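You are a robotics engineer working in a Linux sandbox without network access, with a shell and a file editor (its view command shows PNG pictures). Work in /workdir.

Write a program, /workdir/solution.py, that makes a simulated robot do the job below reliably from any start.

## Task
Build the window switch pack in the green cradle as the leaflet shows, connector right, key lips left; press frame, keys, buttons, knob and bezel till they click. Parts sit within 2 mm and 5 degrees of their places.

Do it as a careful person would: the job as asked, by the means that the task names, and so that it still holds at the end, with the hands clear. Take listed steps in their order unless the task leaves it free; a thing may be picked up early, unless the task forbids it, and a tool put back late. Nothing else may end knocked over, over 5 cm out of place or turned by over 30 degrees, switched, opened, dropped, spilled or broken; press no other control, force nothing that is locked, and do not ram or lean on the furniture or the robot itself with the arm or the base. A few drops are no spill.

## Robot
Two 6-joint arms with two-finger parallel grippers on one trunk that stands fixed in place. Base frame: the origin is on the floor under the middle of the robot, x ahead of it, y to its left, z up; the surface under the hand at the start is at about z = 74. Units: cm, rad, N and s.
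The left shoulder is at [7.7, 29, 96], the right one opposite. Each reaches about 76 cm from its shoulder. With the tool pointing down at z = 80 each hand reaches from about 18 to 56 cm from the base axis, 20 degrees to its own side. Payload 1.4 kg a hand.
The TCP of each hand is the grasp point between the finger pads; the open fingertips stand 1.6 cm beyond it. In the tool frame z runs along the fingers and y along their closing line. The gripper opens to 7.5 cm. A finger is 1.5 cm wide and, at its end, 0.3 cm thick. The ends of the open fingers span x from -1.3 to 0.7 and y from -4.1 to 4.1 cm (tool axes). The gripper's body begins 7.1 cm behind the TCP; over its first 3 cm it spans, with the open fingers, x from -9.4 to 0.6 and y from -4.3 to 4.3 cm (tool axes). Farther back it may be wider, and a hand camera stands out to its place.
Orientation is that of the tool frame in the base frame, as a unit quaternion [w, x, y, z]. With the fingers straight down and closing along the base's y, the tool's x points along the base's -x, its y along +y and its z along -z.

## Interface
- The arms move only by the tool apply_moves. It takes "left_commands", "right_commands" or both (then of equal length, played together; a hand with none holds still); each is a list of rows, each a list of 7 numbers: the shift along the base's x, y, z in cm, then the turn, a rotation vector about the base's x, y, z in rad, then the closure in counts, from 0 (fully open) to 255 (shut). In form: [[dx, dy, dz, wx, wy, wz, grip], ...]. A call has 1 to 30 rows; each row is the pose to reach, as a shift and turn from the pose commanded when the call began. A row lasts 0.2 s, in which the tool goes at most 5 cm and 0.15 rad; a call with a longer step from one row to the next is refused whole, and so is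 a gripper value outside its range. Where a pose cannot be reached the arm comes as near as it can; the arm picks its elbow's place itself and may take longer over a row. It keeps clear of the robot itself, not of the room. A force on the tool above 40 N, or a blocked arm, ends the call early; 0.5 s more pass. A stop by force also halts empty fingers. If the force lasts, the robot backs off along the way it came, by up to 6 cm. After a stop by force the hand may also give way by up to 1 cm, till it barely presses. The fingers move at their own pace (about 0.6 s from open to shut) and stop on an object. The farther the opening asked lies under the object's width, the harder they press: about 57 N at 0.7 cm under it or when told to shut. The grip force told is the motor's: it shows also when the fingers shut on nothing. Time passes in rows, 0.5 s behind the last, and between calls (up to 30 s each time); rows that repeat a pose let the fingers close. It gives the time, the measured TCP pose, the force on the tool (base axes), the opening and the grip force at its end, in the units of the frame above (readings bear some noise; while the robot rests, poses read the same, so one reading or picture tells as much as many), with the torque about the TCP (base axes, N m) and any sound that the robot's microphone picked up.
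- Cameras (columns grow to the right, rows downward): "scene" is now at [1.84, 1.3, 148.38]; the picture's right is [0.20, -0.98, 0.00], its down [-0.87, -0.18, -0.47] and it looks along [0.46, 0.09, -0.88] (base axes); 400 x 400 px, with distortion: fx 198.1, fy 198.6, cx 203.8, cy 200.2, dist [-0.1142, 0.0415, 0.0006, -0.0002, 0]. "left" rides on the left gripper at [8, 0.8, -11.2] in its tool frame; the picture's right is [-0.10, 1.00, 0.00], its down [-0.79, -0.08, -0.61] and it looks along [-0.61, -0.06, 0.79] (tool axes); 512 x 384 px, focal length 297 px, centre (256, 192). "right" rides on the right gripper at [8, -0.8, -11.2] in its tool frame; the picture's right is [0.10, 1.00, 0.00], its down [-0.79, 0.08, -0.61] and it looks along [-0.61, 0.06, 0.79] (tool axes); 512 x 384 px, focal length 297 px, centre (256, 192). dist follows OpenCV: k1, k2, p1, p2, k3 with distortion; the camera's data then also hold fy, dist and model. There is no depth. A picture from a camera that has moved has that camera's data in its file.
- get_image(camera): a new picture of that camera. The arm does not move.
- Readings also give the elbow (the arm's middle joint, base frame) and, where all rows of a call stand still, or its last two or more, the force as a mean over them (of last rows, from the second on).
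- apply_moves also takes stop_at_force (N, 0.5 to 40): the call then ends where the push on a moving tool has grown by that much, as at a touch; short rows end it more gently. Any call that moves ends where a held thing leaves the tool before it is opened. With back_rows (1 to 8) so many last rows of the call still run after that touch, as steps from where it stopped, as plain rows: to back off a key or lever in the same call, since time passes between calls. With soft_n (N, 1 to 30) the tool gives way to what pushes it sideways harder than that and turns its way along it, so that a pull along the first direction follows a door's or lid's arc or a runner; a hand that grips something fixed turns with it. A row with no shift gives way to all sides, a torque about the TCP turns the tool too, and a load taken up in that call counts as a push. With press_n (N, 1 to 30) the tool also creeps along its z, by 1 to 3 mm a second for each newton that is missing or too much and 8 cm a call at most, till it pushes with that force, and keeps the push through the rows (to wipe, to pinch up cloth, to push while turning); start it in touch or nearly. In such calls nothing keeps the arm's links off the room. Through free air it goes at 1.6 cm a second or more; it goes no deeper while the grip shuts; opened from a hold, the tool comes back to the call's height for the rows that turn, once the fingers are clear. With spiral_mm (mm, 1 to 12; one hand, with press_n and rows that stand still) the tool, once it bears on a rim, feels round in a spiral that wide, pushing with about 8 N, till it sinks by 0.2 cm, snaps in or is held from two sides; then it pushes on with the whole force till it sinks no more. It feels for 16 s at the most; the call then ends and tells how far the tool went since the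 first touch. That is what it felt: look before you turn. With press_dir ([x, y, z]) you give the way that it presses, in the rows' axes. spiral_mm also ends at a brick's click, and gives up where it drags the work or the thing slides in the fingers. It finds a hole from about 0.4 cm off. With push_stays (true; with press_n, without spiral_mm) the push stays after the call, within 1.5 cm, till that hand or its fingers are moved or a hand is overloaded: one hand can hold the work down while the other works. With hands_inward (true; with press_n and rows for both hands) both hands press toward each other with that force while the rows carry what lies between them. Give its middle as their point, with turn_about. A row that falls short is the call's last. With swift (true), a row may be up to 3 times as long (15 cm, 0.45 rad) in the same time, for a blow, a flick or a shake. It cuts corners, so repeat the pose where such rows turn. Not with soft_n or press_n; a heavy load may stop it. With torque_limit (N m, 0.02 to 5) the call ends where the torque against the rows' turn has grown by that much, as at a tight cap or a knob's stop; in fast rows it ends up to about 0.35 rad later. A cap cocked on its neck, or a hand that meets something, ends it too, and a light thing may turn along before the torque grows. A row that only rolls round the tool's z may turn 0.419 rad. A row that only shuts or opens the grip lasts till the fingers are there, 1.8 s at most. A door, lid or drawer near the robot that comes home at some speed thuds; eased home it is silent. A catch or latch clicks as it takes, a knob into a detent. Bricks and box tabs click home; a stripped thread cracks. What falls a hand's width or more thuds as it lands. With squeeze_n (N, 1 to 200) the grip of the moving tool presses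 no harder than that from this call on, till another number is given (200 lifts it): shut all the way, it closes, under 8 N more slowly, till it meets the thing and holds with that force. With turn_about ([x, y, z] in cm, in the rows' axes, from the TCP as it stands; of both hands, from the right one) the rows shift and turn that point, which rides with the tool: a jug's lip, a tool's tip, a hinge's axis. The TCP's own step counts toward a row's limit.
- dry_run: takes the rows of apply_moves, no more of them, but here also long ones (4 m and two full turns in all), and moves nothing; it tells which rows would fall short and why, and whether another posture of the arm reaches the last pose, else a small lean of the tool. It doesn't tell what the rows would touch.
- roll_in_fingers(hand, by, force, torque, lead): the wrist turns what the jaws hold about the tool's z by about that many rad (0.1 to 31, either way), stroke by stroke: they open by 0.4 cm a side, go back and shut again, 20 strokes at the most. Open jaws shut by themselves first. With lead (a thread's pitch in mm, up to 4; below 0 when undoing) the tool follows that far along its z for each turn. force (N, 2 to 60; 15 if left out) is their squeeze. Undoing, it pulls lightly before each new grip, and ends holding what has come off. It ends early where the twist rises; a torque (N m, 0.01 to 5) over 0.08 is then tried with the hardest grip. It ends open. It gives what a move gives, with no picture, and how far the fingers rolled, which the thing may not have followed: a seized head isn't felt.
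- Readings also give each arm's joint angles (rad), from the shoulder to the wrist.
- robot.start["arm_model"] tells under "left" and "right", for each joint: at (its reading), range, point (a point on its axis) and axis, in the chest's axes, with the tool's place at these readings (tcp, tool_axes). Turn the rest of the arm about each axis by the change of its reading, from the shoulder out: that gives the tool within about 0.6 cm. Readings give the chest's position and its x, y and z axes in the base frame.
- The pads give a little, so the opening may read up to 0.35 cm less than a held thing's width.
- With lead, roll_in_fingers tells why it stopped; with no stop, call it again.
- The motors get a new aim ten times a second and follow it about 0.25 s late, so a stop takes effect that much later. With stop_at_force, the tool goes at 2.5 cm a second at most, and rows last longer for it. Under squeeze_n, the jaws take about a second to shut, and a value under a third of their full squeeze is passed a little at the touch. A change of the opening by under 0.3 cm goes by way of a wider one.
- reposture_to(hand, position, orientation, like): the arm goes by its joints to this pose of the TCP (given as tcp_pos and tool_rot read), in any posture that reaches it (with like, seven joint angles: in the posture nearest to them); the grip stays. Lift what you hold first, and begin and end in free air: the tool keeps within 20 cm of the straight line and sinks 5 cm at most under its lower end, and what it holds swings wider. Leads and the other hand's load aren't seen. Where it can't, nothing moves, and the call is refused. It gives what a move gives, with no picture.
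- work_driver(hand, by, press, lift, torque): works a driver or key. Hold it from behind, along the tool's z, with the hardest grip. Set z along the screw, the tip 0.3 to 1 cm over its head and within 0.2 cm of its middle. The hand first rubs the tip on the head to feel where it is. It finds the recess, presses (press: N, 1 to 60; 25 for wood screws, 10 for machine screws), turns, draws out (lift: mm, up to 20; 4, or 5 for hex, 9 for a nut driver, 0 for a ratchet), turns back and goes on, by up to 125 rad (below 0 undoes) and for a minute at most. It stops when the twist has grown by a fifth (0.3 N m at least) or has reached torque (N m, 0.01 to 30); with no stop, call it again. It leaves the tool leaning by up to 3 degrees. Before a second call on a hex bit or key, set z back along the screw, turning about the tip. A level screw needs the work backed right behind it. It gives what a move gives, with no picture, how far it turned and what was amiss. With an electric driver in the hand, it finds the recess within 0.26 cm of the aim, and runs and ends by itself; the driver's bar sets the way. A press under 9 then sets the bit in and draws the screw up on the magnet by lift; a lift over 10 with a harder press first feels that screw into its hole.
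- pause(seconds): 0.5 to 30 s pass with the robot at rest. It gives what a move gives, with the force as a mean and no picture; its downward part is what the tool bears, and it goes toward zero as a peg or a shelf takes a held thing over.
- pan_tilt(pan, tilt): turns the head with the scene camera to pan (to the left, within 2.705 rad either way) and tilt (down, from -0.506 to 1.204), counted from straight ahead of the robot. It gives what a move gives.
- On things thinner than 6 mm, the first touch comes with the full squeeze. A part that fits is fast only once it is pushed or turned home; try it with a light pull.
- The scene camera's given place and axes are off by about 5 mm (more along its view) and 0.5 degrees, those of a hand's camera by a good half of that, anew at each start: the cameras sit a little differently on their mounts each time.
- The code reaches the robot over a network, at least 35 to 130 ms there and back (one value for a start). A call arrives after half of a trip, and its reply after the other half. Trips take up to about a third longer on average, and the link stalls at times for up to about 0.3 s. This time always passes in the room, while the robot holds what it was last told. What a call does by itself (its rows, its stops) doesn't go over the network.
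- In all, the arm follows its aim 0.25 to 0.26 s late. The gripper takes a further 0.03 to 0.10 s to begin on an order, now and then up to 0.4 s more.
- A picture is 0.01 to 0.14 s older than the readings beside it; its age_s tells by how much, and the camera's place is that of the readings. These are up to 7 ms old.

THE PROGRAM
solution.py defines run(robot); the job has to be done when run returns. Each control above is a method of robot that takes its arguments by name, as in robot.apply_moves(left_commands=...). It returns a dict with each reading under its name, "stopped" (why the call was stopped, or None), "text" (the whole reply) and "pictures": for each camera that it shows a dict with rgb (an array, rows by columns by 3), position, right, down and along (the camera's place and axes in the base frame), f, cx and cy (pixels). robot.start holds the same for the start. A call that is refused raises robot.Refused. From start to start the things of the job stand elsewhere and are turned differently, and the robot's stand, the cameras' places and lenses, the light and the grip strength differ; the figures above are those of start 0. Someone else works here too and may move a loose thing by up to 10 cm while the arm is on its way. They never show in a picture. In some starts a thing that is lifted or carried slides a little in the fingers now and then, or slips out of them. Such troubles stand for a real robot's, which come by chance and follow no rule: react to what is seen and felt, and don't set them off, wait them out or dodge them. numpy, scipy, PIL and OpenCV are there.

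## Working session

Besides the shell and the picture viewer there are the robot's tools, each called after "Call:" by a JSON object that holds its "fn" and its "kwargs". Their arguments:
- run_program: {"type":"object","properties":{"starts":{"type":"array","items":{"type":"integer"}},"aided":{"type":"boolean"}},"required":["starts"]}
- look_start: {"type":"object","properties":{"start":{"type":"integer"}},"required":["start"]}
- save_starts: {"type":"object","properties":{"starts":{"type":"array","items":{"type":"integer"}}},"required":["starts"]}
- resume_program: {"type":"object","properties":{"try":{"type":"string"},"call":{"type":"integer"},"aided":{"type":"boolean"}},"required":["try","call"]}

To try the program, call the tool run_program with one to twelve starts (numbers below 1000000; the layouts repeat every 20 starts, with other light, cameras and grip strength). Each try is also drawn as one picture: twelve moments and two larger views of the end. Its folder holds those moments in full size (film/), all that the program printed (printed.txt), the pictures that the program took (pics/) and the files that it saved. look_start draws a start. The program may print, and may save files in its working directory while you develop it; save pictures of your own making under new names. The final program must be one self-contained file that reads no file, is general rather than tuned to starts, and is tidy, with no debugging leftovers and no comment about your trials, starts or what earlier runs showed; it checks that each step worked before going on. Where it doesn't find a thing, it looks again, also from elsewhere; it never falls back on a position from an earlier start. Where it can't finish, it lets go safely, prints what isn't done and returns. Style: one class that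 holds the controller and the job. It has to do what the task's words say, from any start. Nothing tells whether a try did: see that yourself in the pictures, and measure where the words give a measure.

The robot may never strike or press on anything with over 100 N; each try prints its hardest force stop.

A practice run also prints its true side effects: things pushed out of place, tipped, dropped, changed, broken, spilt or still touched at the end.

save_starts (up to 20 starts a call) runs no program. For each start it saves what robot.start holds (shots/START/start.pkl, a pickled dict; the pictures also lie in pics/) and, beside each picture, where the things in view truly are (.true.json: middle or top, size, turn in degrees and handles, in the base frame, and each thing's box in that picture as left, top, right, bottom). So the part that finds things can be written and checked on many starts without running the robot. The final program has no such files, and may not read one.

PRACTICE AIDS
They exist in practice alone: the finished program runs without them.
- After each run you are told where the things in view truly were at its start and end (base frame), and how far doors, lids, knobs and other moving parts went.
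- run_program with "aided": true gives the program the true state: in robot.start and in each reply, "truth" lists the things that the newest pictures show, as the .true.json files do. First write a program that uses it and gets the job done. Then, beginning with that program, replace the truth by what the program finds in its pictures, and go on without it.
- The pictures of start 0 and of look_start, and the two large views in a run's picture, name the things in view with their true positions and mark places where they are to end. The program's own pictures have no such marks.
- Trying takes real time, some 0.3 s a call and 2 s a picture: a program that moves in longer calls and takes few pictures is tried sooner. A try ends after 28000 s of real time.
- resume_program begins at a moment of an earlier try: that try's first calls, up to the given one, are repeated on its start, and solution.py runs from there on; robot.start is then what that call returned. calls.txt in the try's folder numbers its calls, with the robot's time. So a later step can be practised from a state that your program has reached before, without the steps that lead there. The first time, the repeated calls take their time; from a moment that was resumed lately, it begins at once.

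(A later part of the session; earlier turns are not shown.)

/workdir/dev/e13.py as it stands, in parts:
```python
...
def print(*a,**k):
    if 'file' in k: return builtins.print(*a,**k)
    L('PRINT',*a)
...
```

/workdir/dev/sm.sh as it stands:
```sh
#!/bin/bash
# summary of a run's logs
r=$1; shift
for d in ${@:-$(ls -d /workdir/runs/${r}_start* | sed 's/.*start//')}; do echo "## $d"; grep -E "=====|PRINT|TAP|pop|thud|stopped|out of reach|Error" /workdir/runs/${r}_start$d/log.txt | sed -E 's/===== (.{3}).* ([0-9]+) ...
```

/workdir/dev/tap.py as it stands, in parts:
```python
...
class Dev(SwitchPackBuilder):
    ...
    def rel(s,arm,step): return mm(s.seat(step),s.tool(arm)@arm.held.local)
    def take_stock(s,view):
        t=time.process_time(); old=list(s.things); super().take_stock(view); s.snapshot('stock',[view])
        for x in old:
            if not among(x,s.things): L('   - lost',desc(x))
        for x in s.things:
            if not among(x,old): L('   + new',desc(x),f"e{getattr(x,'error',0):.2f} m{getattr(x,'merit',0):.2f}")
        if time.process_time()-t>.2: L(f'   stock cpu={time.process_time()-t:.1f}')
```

Call:
{"fn": "run_program", "kwargs": {"starts": [2,3,5,6,7,10,12,14], "aided": true}}

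```text
start 2: the program ran to its end; ended at 91 s after 25 calls; force stops 0; side effects: none; picture: runs/021_start2/film.png
truly, at the start (base frame, cm): dark grey housing middle [47.3, 36.5, 74.9], turned -57.0 degrees; green circuit board middle [38.3, 32.9, 75.4], turned -46.0 degrees; silicone key pad middle [31.5, 27.4, 75.5], turned -44.0 degrees; orange pusher middle [62.0, 24.9, 75.0], turned -109.0 degrees; orange pusher middle [50.0, -9.8, 75.0], turned -106.0 degrees; orange pusher middle [37.7, 18.3, 75.0], turned -86.0 degrees; orange pusher middle [47.8, 2.6, 75.0], turned -30.0 degrees; white guide frame middle [23.8, 19.1, 75.3], turned -35.0 degrees; silver window key middle [53.8, 1.5, 74.9], turned 57.0 degrees; silver window key middle [67.1, 8.3, 74.9], turned -42.0 degrees; black window key middle [58.4, 3.3, 74.9], turned -49.0 degrees; black window key middle [64.3, -1.3, 74.9], turned -29.0 degrees; red push button middle [58.9, 21.7, 74.7], turned -109.0 degrees; blue push button middle [35.3, 16.3, 74.7], turned 158.0 degrees; green push button middle [43.6, 19.9, 74.7], turned 177.0 degrees; black mirror knob middle [38.1, 6.9, 75.0], turned 44.0 degrees
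truly, at the end (base frame, cm): dark grey housing middle [47.3, 36.5, 74.9], turned -57.0 degrees; green circuit board middle [38.3, 32.9, 75.4], turned -46.0 degrees; silicone key pad middle [31.5, 27.4, 75.5], turned -44.0 degrees; orange pusher middle [62.0, 24.9, 75.0], turned -109.0 degrees; orange pusher middle [37.7, 18.3, 75.0], turned -86.0 degrees; white guide frame middle [23.8, 19.1, 75.3], turned -35.0 degrees; silver window key middle [53.8, 1.5, 74.9], turned 57.0 degrees; silver window key middle [67.1, 8.3, 74.9], turned -42.0 degrees; black window key middle [58.4, 3.3, 74.9], turned -49.0 degrees; black window key middle [64.3, -1.3, 74.9], turned -29.0 degrees; red push button middle [58.9, 21.7, 74.7], turned -109.0 degrees; blue push button middle [35.3, 16.3, 74.7], turned 158.0 degrees; grey trim bezel middle [70.3, 16.2, 74.7], turned -51.0 degrees; leaflet middle [72.6, 36.2, 87.3], turned -47.0 degrees; grey tray middle [17.2, 49.0, 75.1], turned -45.0 degrees
EXC 0

start 3: the program ran to its end; ended at 73 s after 24 calls; force stops 0; side effects: none; picture: runs/021_start3/film.png
truly, at the start (base frame, cm): dark grey housing middle [37.3, 32.9, 74.9], turned -42.0 degrees; green circuit board middle [29.5, 28.3, 75.2], turned -45.0 degrees; silicone key pad middle [25.8, 19.8, 75.5], turned -43.0 degrees; orange pusher middle [41.4, 45.5, 75.0], turned -30.0 degrees; orange pusher middle [34.6, 15.6, 75.0], turned -57.0 degrees; orange pusher middle [50.9, 17.4, 75.0], turned 76.0 degrees; orange pusher middle [44.9, -10.6, 75.0], turned -147.0 degrees; white guide frame middle [34.3, -0.9, 74.7], turned 115.0 degrees; silver window key middle [54.9, -2.5, 74.9], turned -64.0 degrees; silver window key middle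 [48.4, -3.2, 74.9], turned -60.0 degrees; black window key middle [52.5, 2.0, 74.9], turned -90.0 degrees; black window key middle [55.3, -9.9, 74.9], turned -174.0 degrees; red push button middle [52.4, 13.7, 74.7], turned -38.0 degrees; green push button middle [58.7, -4.2, 74.7], turned 150.0 degrees; black mirror knob middle [44.8, -19.0, 75.0], turned 99.0 degrees; grey trim bezel middle [62.1, 7.5, 74.7], turned -49.0 degrees
truly, at the end (base frame, cm): dark grey housing middle [37.3, 32.9, 74.9], turned -42.0 degrees; green circuit board middle [29.5, 28.3, 75.2], turned -45.0 degrees; silicone key pad middle [25.8, 19.8, 75.5], turned -43.0 degrees; orange pusher middle [41.4, 45.5, 75.0], turned -30.0 degrees; orange pusher middle [50.9, 17.4, 75.0], turned 76.0 degrees; white guide frame middle [34.3, -0.9, 74.7], turned 115.0 degrees; silver window key middle [54.9, -2.5, 74.9], turned -64.0 degrees; silver window key middle [48.4, -3.2, 74.9], turned -60.0 degrees; black window key middle [52.5, 2.0, 74.9], turned -90.0 degrees; black window key middle [55.3, -9.9, 74.9], turned -174.0 degrees; red push button middle [52.4, 13.7, 74.7], turned -38.0 degrees; green push button middle [58.7, -4.2, 74.7], turned 150.0 degrees; grey trim bezel middle [62.1, 7.5, 74.7], turned -49.0 degrees; grey tray middle [10.1, 41.9, 75.1], turned -45.0 degrees; leaflet middle [67.0, 31.0, 87.3], turned -42.0 degrees
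EXC 0

start 5: the program ran to its end; ended at 89 s after 24 calls; force stops 0; side effects: none; picture: runs/021_start5/film.png
truly, at the start (base frame, cm): dark grey housing middle [58.4, -10.4, 74.9], turned -93.0 degrees; green circuit board middle [49.4, -8.9, 75.4], turned -89.0 degrees; silicone key pad middle [41.0, -7.9, 75.5], turned -92.0 degrees; orange pusher middle [35.0, -31.5, 75.0], turned 131.0 degrees; orange pusher middle [39.6, -48.3, 75.0], turned 170.0 degrees; orange pusher middle [31.6, -42.1, 75.0], turned -176.0 degrees; orange pusher middle [32.6, -18.4, 75.0], turned -22.0 degrees; white guide frame middle [33.7, -8.0, 75.7], turned -84.0 degrees; silver window key middle [50.5, -42.9, 74.9], turned 47.0 degrees; black window key middle [37.7, -52.3, 74.9], turned 149.0 degrees; red push button middle [28.4, -19.4, 74.7], turned -6.0 degrees; blue push button middle [31.8, -29.8, 74.7], turned 95.0 degrees; black mirror knob middle [36.2, -25.0, 75.0], turned -32.0 degrees; grey trim bezel middle [60.3, -35.8, 74.7], turned -85.0 degrees; grey tray middle [46.8, 17.5, 75.1], turned -90.0 degrees; orange grease pot middle [39.8, 68.3, 75.7], turned -90.0 degrees
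truly, at the end (base frame, cm): dark grey housing middle [58.4, -10.4, 74.9], turned -93.0 degrees; green circuit board middle [49.4, -8.9, 75.4], turned -89.0 degrees; silicone key pad middle [41.0, -7.9, 75.5], turned -92.0 degrees; orange pusher middle [35.0, -31.5, 75.0], turned 131.0 degrees; orange pusher middle [39.6, -48.3, 75.0], turned 170.0 degrees; orange pusher middle [31.6, -42.1, 75.0], turned -176.0 degrees; orange pusher middle [32.6, -18.4, 75.0], turned -22.0 degrees; white guide frame middle [33.7, -8.0, 75.7], turned -84.0 degrees; silver window key middle [50.5, -42.9, 74.9], turned 47.0 degrees; silver window key middle [59.5, -54.5, 74.9], turned 167.0 degrees; black window key middle [55.0, -48.9, 74.9], turned -96.0 degrees; black window key middle [37.7, -52.3, 74.9], turned 149.0 degrees; red push button middle [28.4, -19.4, 74.7], turned -6.0 degrees; blue push button middle [31.8, -29.8, 74.7], turned 95.0 degrees; green push button middle [64.9, -15.1, 74.7], turned -131.0 degrees; black mirror knob middle [36.2, -25.0, 75.0], turned -32.0 degrees
EXC 0

start 6: the program ran to its end; ended at 79 s after 24 calls; force stops 0; side effects: none; picture: runs/021_start6/film.png
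truly, at the start (base frame, cm): dark grey housing middle [47.1, 27.9, 74.9], turned -62.0 degrees; green circuit board middle [32.7, 26.9, 75.4], turned -61.0 degrees; silicone key pad middle [26.0, 22.3, 75.5], turned -46.0 degrees; orange pusher middle [56.0, -8.6, 75.0], turned -147.0 degrees; orange pusher middle [47.3, -8.9, 75.0], turned 93.0 degrees; orange pusher middle [33.0, 3.0, 75.0], turned 29.0 degrees; orange pusher middle [50.2, -10.8, 75.0], turned -85.0 degrees; white guide frame middle [44.0, 5.2, 75.6], turned 120.0 degrees; silver window key middle [57.6, 2.5, 74.9], turned -21.0 degrees; silver window key middle [59.2, 11.2, 74.9], turned -66.0 degrees; black window key middle [50.9, -5.1, 74.9], turned -52.0 degrees; black window key middle [39.9, -4.0, 74.9], turned -62.0 degrees; red push button middle [60.7, -2.3, 74.7], turned -6.0 degrees; blue push button middle [30.2, 0.9, 74.7], turned -85.0 degrees; green push button middle [30.4, 8.0, 74.7], turned 156.0 degrees; black mirror knob middle [54.8, -16.1, 75.0], turned -32.0 degrees
truly, at the end (base frame, cm): dark grey housing middle [47.1, 27.9, 74.9], turned -62.0 degrees; green circuit board middle [32.7, 26.9, 75.4], turned -61.0 degrees; silicone key pad middle [26.0, 22.3, 75.5], turned -46.0 degrees; orange pusher middle [56.0, -8.6, 75.0], turned -147.0 degrees; orange pusher middle [33.0, 3.0, 75.0], turned 29.0 degrees; white guide frame middle [44.0, 5.2, 75.6], turned 120.0 degrees; silver window key middle [57.6, 2.5, 74.9], turned -21.0 degrees; silver window key middle [59.2, 11.2, 74.9], turned -66.0 degrees; black window key middle [50.9, -5.1, 74.9], turned -52.0 degrees; black window key middle [39.9, -4.0, 74.9], turned -62.0 degrees; red push button middle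 [60.7, -2.3, 74.7], turned -6.0 degrees; blue push button middle [30.2, 0.9, 74.7], turned -85.0 degrees; green push button middle [30.4, 8.0, 74.7], turned 156.0 degrees; black mirror knob middle [54.8, -16.1, 75.0], turned -32.0 degrees; grey trim bezel middle [70.4, -7.2, 74.7], turned 48.0 degrees; leaflet middle [73.3, 26.4, 87.3], turned -47.0 degrees
EXC 0

start 7: the program ran to its end; ended at 94 s after 28 calls; force stops 0; side effects: none; picture: runs/021_start7/film.png
truly, at the start (base frame, cm): dark grey housing middle [64.5, 9.3, 74.9], turned 86.0 degrees; green circuit board middle [56.0, 11.3, 75.4], turned -90.0 degrees; silicone key pad middle [49.2, 10.9, 75.5], turned -96.0 degrees; orange pusher middle [43.5, -24.6, 75.0], turned 47.0 degrees; orange pusher middle [45.0, 1.0, 75.0], turned 149.0 degrees; orange pusher middle [55.1, 20.6, 75.0], turned -96.0 degrees; white guide frame middle [37.7, 10.5, 75.7], turned -93.0 degrees; silver window key middle [59.9, -24.8, 74.9], turned -108.0 degrees; silver window key middle [57.7, -30.7, 74.9], turned -131.0 degrees; black window key middle [49.2, -24.0, 74.9], turned -97.0 degrees; red push button middle [67.6, -6.5, 74.7], turned -76.0 degrees; blue push button middle [36.4, 0.7, 74.7], turned -82.0 degrees; green push button middle [31.5, 13.0, 74.7], turned -40.0 degrees; black mirror knob middle [36.8, -22.5, 75.0], turned -77.0 degrees; grey trim bezel middle [65.8, -19.6, 74.7], turned 90.0 degrees; grey tray middle [51.8, 37.5, 75.1], turned -90.0 degrees
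truly, at the end (base frame, cm): dark grey housing middle [64.5, 9.3, 74.9], turned 86.0 degrees; green circuit board middle [56.0, 11.3, 75.4], turned -90.0 degrees; silicone key pad middle [49.2, 10.9, 75.5], turned -96.0 degrees; orange pusher middle [43.5, -24.6, 75.0], turned 47.0 degrees; orange pusher middle [45.0, 1.0, 75.0], turned 149.0 degrees; white guide frame middle [37.7, 10.5, 75.7], turned -93.0 degrees; silver window key middle [59.9, -24.8, 74.9], turned -108.0 degrees; silver window key middle [57.7, -30.7, 74.9], turned -131.0 degrees; black window key middle [49.2, -24.0, 74.9], turned -97.0 degrees; black window key middle [58.9, -38.3, 74.9], turned -74.0 degrees; blue push button middle [36.4, 0.7, 74.7], turned -82.0 degrees; black mirror knob middle [36.8, -22.5, 75.0], turned -77.0 degrees; grey trim bezel middle [65.8, -19.6, 74.7], turned 90.0 degrees; grey tray middle [51.8, 37.5, 75.1], turned -90.0 degrees; leaflet middle [83.5, -3.5, 87.3], turned -83.0 degrees
EXC 0

start 10: the program ran to its end; ended at 85 s after 26 calls; force stops 0; side effects: none; picture: runs/021_start10/film.png
truly, at the start (base frame, cm): dark grey housing middle [56.0, -13.1, 74.9], turned -89.0 degrees; green circuit board middle [46.9, -14.5, 75.4], turned -98.0 degrees; silicone key pad middle [37.3, -12.5, 75.5], turned -89.0 degrees; orange pusher middle [36.5, -45.3, 75.0], turned -75.0 degrees; orange pusher middle [29.3, -63.0, 75.0], turned 19.0 degrees; orange pusher middle [31.2, -34.7, 75.0], turned 123.0 degrees; orange pusher middle [25.0, -54.1, 75.0], turned 151.0 degrees; white guide frame middle [30.5, -13.3, 75.7], turned -88.0 degrees; silver window key middle [45.1, -45.7, 74.9], turned -95.0 degrees; silver window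 key middle [48.2, -53.7, 74.9], turned -91.0 degrees; black window key middle [44.2, -53.6, 74.9], turned -77.0 degrees; black window key middle [28.1, -45.2, 74.9], turned -109.0 degrees; red push button middle [30.1, -27.1, 74.7], turned -120.0 degrees; green push button middle [40.1, -33.5, 74.7], turned -158.0 degrees; black mirror knob middle [40.7, -45.7, 75.0], turned -11.0 degrees; grey trim bezel middle [56.8, -45.5, 74.7], turned -90.0 degrees
truly, at the end (base frame, cm): dark grey housing middle [56.0, -13.1, 74.9], turned -89.0 degrees; green circuit board middle [46.9, -14.5, 75.4], turned -98.0 degrees; silicone key pad middle [37.3, -12.5, 75.5], turned -89.0 degrees; orange pusher middle [36.5, -45.3, 75.0], turned -75.0 degrees; white guide frame middle [30.5, -13.3, 75.7], turned -88.0 degrees; silver window key middle [45.1, -45.7, 74.9], turned -95.0 degrees; silver window key middle [48.2, -53.7, 74.9], turned -91.0 degrees; black window key middle [44.2, -53.6, 74.9], turned -77.0 degrees; black window key middle [28.1, -45.2, 74.9], turned -109.0 degrees; blue push button middle [54.8, -24.9, 74.7], turned 134.0 degrees; green push button middle [40.1, -33.5, 74.7], turned -158.0 degrees; black mirror knob middle [40.7, -45.7, 75.0], turned -11.0 degrees; grey trim bezel middle [56.8, -45.5, 74.7], turned -90.0 degrees; grey tray middle [41.8, 12.5, 75.1], turned -90.0 degrees; leaflet middle [72.7, -46.0, 87.3], turned -95.0 degrees
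EXC 0

start 12: the program ran to its end; ended at 70 s after 24 calls; force stops 0; side effects: none; picture: runs/021_start12/film.png
truly, at the start (base frame, cm): dark grey housing middle [44.5, 27.2, 74.9], turned -36.0 degrees; green circuit board middle [35.0, 23.9, 75.4], turned -51.0 degrees; silicone key pad middle [30.5, 14.1, 75.3], turned -43.0 degrees; orange pusher middle [46.3, -13.4, 75.0], turned 119.0 degrees; orange pusher middle [58.6, -13.9, 75.0], turned 15.0 degrees; orange pusher middle [32.9, -3.1, 75.0], turned -72.0 degrees; orange pusher middle [40.4, -3.8, 75.0], turned 142.0 degrees; white guide frame middle [21.9, 11.1, 75.7], turned -55.0 degrees; silver window key middle [55.3, -1.7, 74.9], turned -66.0 degrees; silver window key middle [66.5, -13.1, 74.9], turned -55.0 degrees; black window key middle [60.4, 1.2, 74.9], turned -170.0 degrees; black window key middle [56.3, -21.3, 74.9], turned 45.0 degrees; red push button middle [41.7, 15.3, 74.7], turned 87.0 degrees; blue push button middle [44.1, 17.9, 74.7], turned -50.0 degrees; green push button middle [54.0, -13.1, 74.7], turned 83.0 degrees; black mirror knob middle [47.6, -7.6, 75.0], turned -108.0 degrees
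truly, at the end (base frame, cm): dark grey housing middle [44.5, 27.2, 74.9], turned -36.0 degrees; green circuit board middle [35.0, 23.9, 75.4], turned -51.0 degrees; silicone key pad middle [30.5, 14.1, 75.3], turned -43.0 degrees; orange pusher middle [46.3, -13.4, 75.0], turned 119.0 degrees; orange pusher middle [40.4, -3.8, 75.0], turned 142.0 degrees; white guide frame middle [21.9, 11.1, 75.7], turned -55.0 degrees; silver window key middle [55.3, -1.7, 74.9], turned -66.0 degrees; silver window key middle [66.5, -13.1, 74.9], turned -55.0 degrees; black window key middle [60.4, 1.2, 74.9], turned -170.0 degrees; black window key middle [56.3, -21.3, 74.9], turned 45.0 degrees; red push button middle [41.7, 15.3, 74.7], turned 87.0 degrees; grey trim bezel middle [63.2, 9.8, 74.7], turned -45.0 degrees; leaflet middle [65.4, 30.0, 87.3], turned -43.0 degrees; grey tray middle [13.7, 38.4, 75.1], turned -45.0 degrees
EXC 0

start 14: the program ran to its end; ended at 68 s after 24 calls; force stops 0; side effects: none; picture: runs/021_start14/film.png
truly, at the start (base frame, cm): dark grey housing middle [43.4, 28.3, 74.9], turned -38.0 degrees; green circuit board middle [32.7, 26.4, 75.4], turned -46.0 degrees; silicone key pad middle [27.0, 20.5, 75.5], turned -48.0 degrees; orange pusher middle [38.7, -2.8, 75.0], turned 38.0 degrees; orange pusher middle [35.2, -10.3, 75.0], turned 128.0 degrees; orange pusher middle [25.0, 0.7, 75.0], turned -16.0 degrees; orange pusher middle [45.4, 1.2, 75.0], turned -5.0 degrees; white guide frame middle [21.2, 14.9, 75.7], turned -55.0 degrees; silver window key middle [58.2, 4.2, 74.9], turned -40.0 degrees; silver window key middle [60.6, -19.0, 74.9], turned -158.0 degrees; black window key middle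 [42.7, -7.5, 74.9], turned -32.0 degrees; black window key middle [63.1, -9.5, 74.9], turned 121.0 degrees; red push button middle [39.0, -13.8, 74.7], turned -28.0 degrees; blue push button middle [53.5, 1.4, 74.7], turned 28.0 degrees; green push button middle [47.7, -6.3, 74.7], turned 86.0 degrees; black mirror knob middle [31.9, 5.3, 75.0], turned 121.0 degrees
truly, at the end (base frame, cm): dark grey housing middle [43.4, 28.3, 74.9], turned -38.0 degrees; green circuit board middle [32.7, 26.4, 75.4], turned -46.0 degrees; silicone key pad middle [27.0, 20.5, 75.5], turned -48.0 degrees; orange pusher middle [38.7, -2.8, 75.0], turned 38.0 degrees; orange pusher middle [45.4, 1.2, 75.0], turned -5.0 degrees; white guide frame middle [21.2, 14.9, 75.7], turned -55.0 degrees; silver window key middle [58.2, 4.2, 74.9], turned -40.0 degrees; silver window key middle [60.6, -19.0, 74.9], turned -158.0 degrees; black window key middle [42.7, -7.5, 74.9], turned -32.0 degrees; black window key middle [63.1, -9.5, 74.9], turned 121.0 degrees; red push button middle [39.0, -13.8, 74.7], turned -28.0 degrees; blue push button middle [53.5, 1.4, 74.7], turned 28.0 degrees; grey trim bezel middle [61.7, 11.5, 74.7], turned -45.0 degrees; leaflet middle [61.9, 36.6, 87.3], turned -34.0 degrees; grey tray middle [10.1, 41.9, 75.1], turned -45.0 degrees
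EXC 0
```

```bash
cd /workdir/dev; ./sm.sh 021
```

```text
## 10
hou23  try: b.build();builtins.print(len(b.built),b.snaps,b.pops)  def build_in(s,step): L('=====',step.kind,s.robot.n,s.robot.t);s.step TypeError: Dev.take_stock() takes 2 positional arguments but 3 were gi 
## 12
hou22  try: b.build();builtins.print(len(b.built),b.snaps,b.pops)  def build_in(s,step): L('=====',step.kind,s.robot.n,s.robot.t);s.step TypeError: Dev.take_stock() takes 2 positional arguments but 3 were gi 
## 14
hou22  try: b.build();builtins.print(len(b.built),b.snaps,b.pops)  def build_in(s,step): L('=====',step.kind,s.robot.n,s.robot.t);s.step TypeError: Dev.take_stock() takes 2 positional arguments but 3 were gi 
## 2
hou23  try: b.build();builtins.print(len(b.built),b.snaps,b.pops)  def build_in(s,step): L('=====',step.kind,s.robot.n,s.robot.t);s.step TypeError: Dev.take_stock() takes 2 positional arguments but 3 were gi 
## 3
hou22  try: b.build();builtins.print(len(b.built),b.snaps,b.pops)  def build_in(s,step): L('=====',step.kind,s.robot.n,s.robot.t);s.step TypeError: Dev.take_stock() takes 2 positional arguments but 3 were gi 
## 5
hou21  try: b.build();builtins.print(len(b.built),b.snaps,b.pops)  def build_in(s,step): L('=====',step.kind,s.robot.n,s.robot.t);s.step TypeError: Dev.take_stock() takes 2 positional arguments but 3 were gi 
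## 6
hou22  try: b.build();builtins.print(len(b.built),b.snaps,b.pops)  def build_in(s,step): L('=====',step.kind,s.robot.n,s.robot.t);s.step TypeError: Dev.take_stock() takes 2 positional arguments but 3 were gi 
## 7
hou23  try: b.build();builtins.print(len(b.built),b.snaps,b.pops)  def build_in(s,step): L('=====',step.kind,s.robot.n,s.robot.t);s.step TypeError: Dev.take_stock() takes 2 positional arguments but 3 were gi 
```

```bash
cd /workdir/dev && sed -i 's/def take_stock(s,view):/def take_stock(s,view,*a):/; s/super().take_stock(view);/super().take_stock(view,*a);/' tap.py && cat src/*.py tap.py e13.py > ../solution.py && cat > chk.py <<'E'
"static check: undefined names, unknown self attributes, harness signatures"
import ast,builtins,sys,symtable
src=open(sys.argv[1] if len(sys.argv)>1 else '/workdir/solution.py').read();tree=ast.parse(src)
top=symtable.symtable(src,'s','exec');known={s.get_name() for s in top.get_symbols() if s.is_assigned() or s.is_imported() or s.is_namespace()}|set(dir(builtins));used=set()
def walk(t):
    for s in t.get_symbols():
        if s.is_global() and s.is_referenced():
            used.add(s.get_name())
            if s.get_name() not in known: print('undefined',s.get_name(),'in',t.get_name())
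    for c in t.get_children(): walk(c)
walk(top)
cls={c.name:c for c in tree.body if isinstance(c,ast.ClassDef)};M={f.name:f for f in cls['SwitchPackBuilder'].body if isinstance(f,ast.FunctionDef)}
stored={n.attr for n in ast.walk(tree) if isinstance(n,ast.Attribute) and isinstance(n.ctx,ast.Store)};called=set()
F={f.name:f for f in tree.body if isinstance(f,ast.FunctionDef)}
def arity(f,c,k):
    if any(isinstance(a,ast.Starred) for a in c.args) or f.args.vararg: return
    n=len(c.args)+k;hi=len(f.args.args);lo=hi-len(f.args.defaults)
    if n>hi or n+len(c.keywords)<lo or (not f.args.kwarg and any(x.arg and x.arg not in [a.arg for a in f.args.args] for x in c.keywords)): print('arity',f.name,c.lineno)
for n in ast.walk(tree):
    if isinstance(n,ast.Attribute) and isinstance(n.value,ast.Name) and n.value.id=='self':
        called.add(n.attr)
        if n.attr not in M and n.attr not in stored: print('unknown attr',n.attr,n.lineno)
    if isinstance(n,ast.Call) and isinstance(n.func,ast.Attribute) and getattr(n.func.value,'id','')=='self' and n.func.attr in M: arity(M[n.func.attr],n,1)
    if isinstance(n,ast.Call) and isinstance(n.func,ast.Name) and n.func.id in F: arity(F[n.func.id],n,0)
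for c in cls.values():
    for f in c.body:
        if c.name.startswith('Dev') and isinstance(f,ast.FunctionDef):
            if f.name in M and not f.args.vararg and len(f.args.args)!=len(M[f.name].args.args): print('harness',f.name)
names={n.id for n in ast.walk(tree) if isinstance(n,ast.Name) and isinstance(n.ctx,ast.Load)}
print('unused:',sorted((known-set(dir(builtins)))-names),sorted(set(M)-called))
E
python3 chk.py
```

```text
unused: ['os', 'quaternion_matrix'] ['__init__', 'build']
```

Call:
{"fn": "run_program", "kwargs": {"starts": [14], "aided": true}}

```text
start 14: the program ran to its end; ended at 1169 s after 707 calls; force stops 0; side effects: none; picture: runs/022_start14/film.png
truly, at the start (base frame, cm): dark grey housing middle [43.4, 28.3, 74.9], turned -38.0 degrees; green circuit board middle [32.7, 26.4, 75.4], turned -46.0 degrees; silicone key pad middle [27.0, 20.5, 75.5], turned -48.0 degrees; orange pusher middle [38.7, -2.8, 75.0], turned 38.0 degrees; orange pusher middle [35.2, -10.3, 75.0], turned 128.0 degrees; orange pusher middle [25.0, 0.7, 75.0], turned -16.0 degrees; orange pusher middle [45.4, 1.2, 75.0], turned -5.0 degrees; white guide frame middle [21.2, 14.9, 75.7], turned -55.0 degrees; silver window key middle [58.2, 4.2, 74.9], turned -40.0 degrees; silver window key middle [60.6, -19.0, 74.9], turned -158.0 degrees; black window key middle [42.7, -7.5, 74.9], turned -32.0 degrees; black window key middle [63.1, -9.5, 74.9], turned 121.0 degrees; red push button middle [39.0, -13.8, 74.7], turned -28.0 degrees; blue push button middle [53.5, 1.4, 74.7], turned 28.0 degrees; green push button middle [47.7, -6.3, 74.7], turned 86.0 degrees; black mirror knob middle [31.9, 5.3, 75.0], turned 121.0 degrees
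truly, at the end (base frame, cm): dark grey housing middle [46.8, 11.2, 75.7], turned -45.0 degrees; white guide frame middle [46.3, 11.7, 76.7], turned -44.0 degrees; silver window key middle [45.5, 14.1, 77.5], turned -44.0 degrees; silver window key middle [43.8, 12.4, 77.5], turned -44.0 degrees; black window key middle [48.5, 11.2, 77.5], turned -45.0 degrees; black window key middle [46.8, 9.4, 77.5], turned -44.0 degrees; red push button middle [41.3, 14.9, 77.5], turned -135.0 degrees; blue push button middle [51.2, 8.5, 77.5], turned -44.0 degrees; green push button middle [49.6, 6.7, 77.5], turned -44.0 degrees; black mirror knob middle [43.0, 16.6, 77.7], turned 72.0 degrees; grey trim bezel middle [46.3, 11.7, 76.8], turned 136.0 degrees; grey tray middle [10.1, 41.9, 75.1], turned -45.0 degrees; leaflet middle [61.9, 36.6, 87.3], turned -34.0 degrees
17 10 0
```

```bash
cd /workdir/dev; ./sm.sh 022
```

```text
## 14
hou22 boa54 pad102 fra127 pus177 pus211 pus256 pus280 sil329 sil365 bla420 bla461 red501 kno558 gre584 blu635 bez665 ! The switch pack is built. 
```

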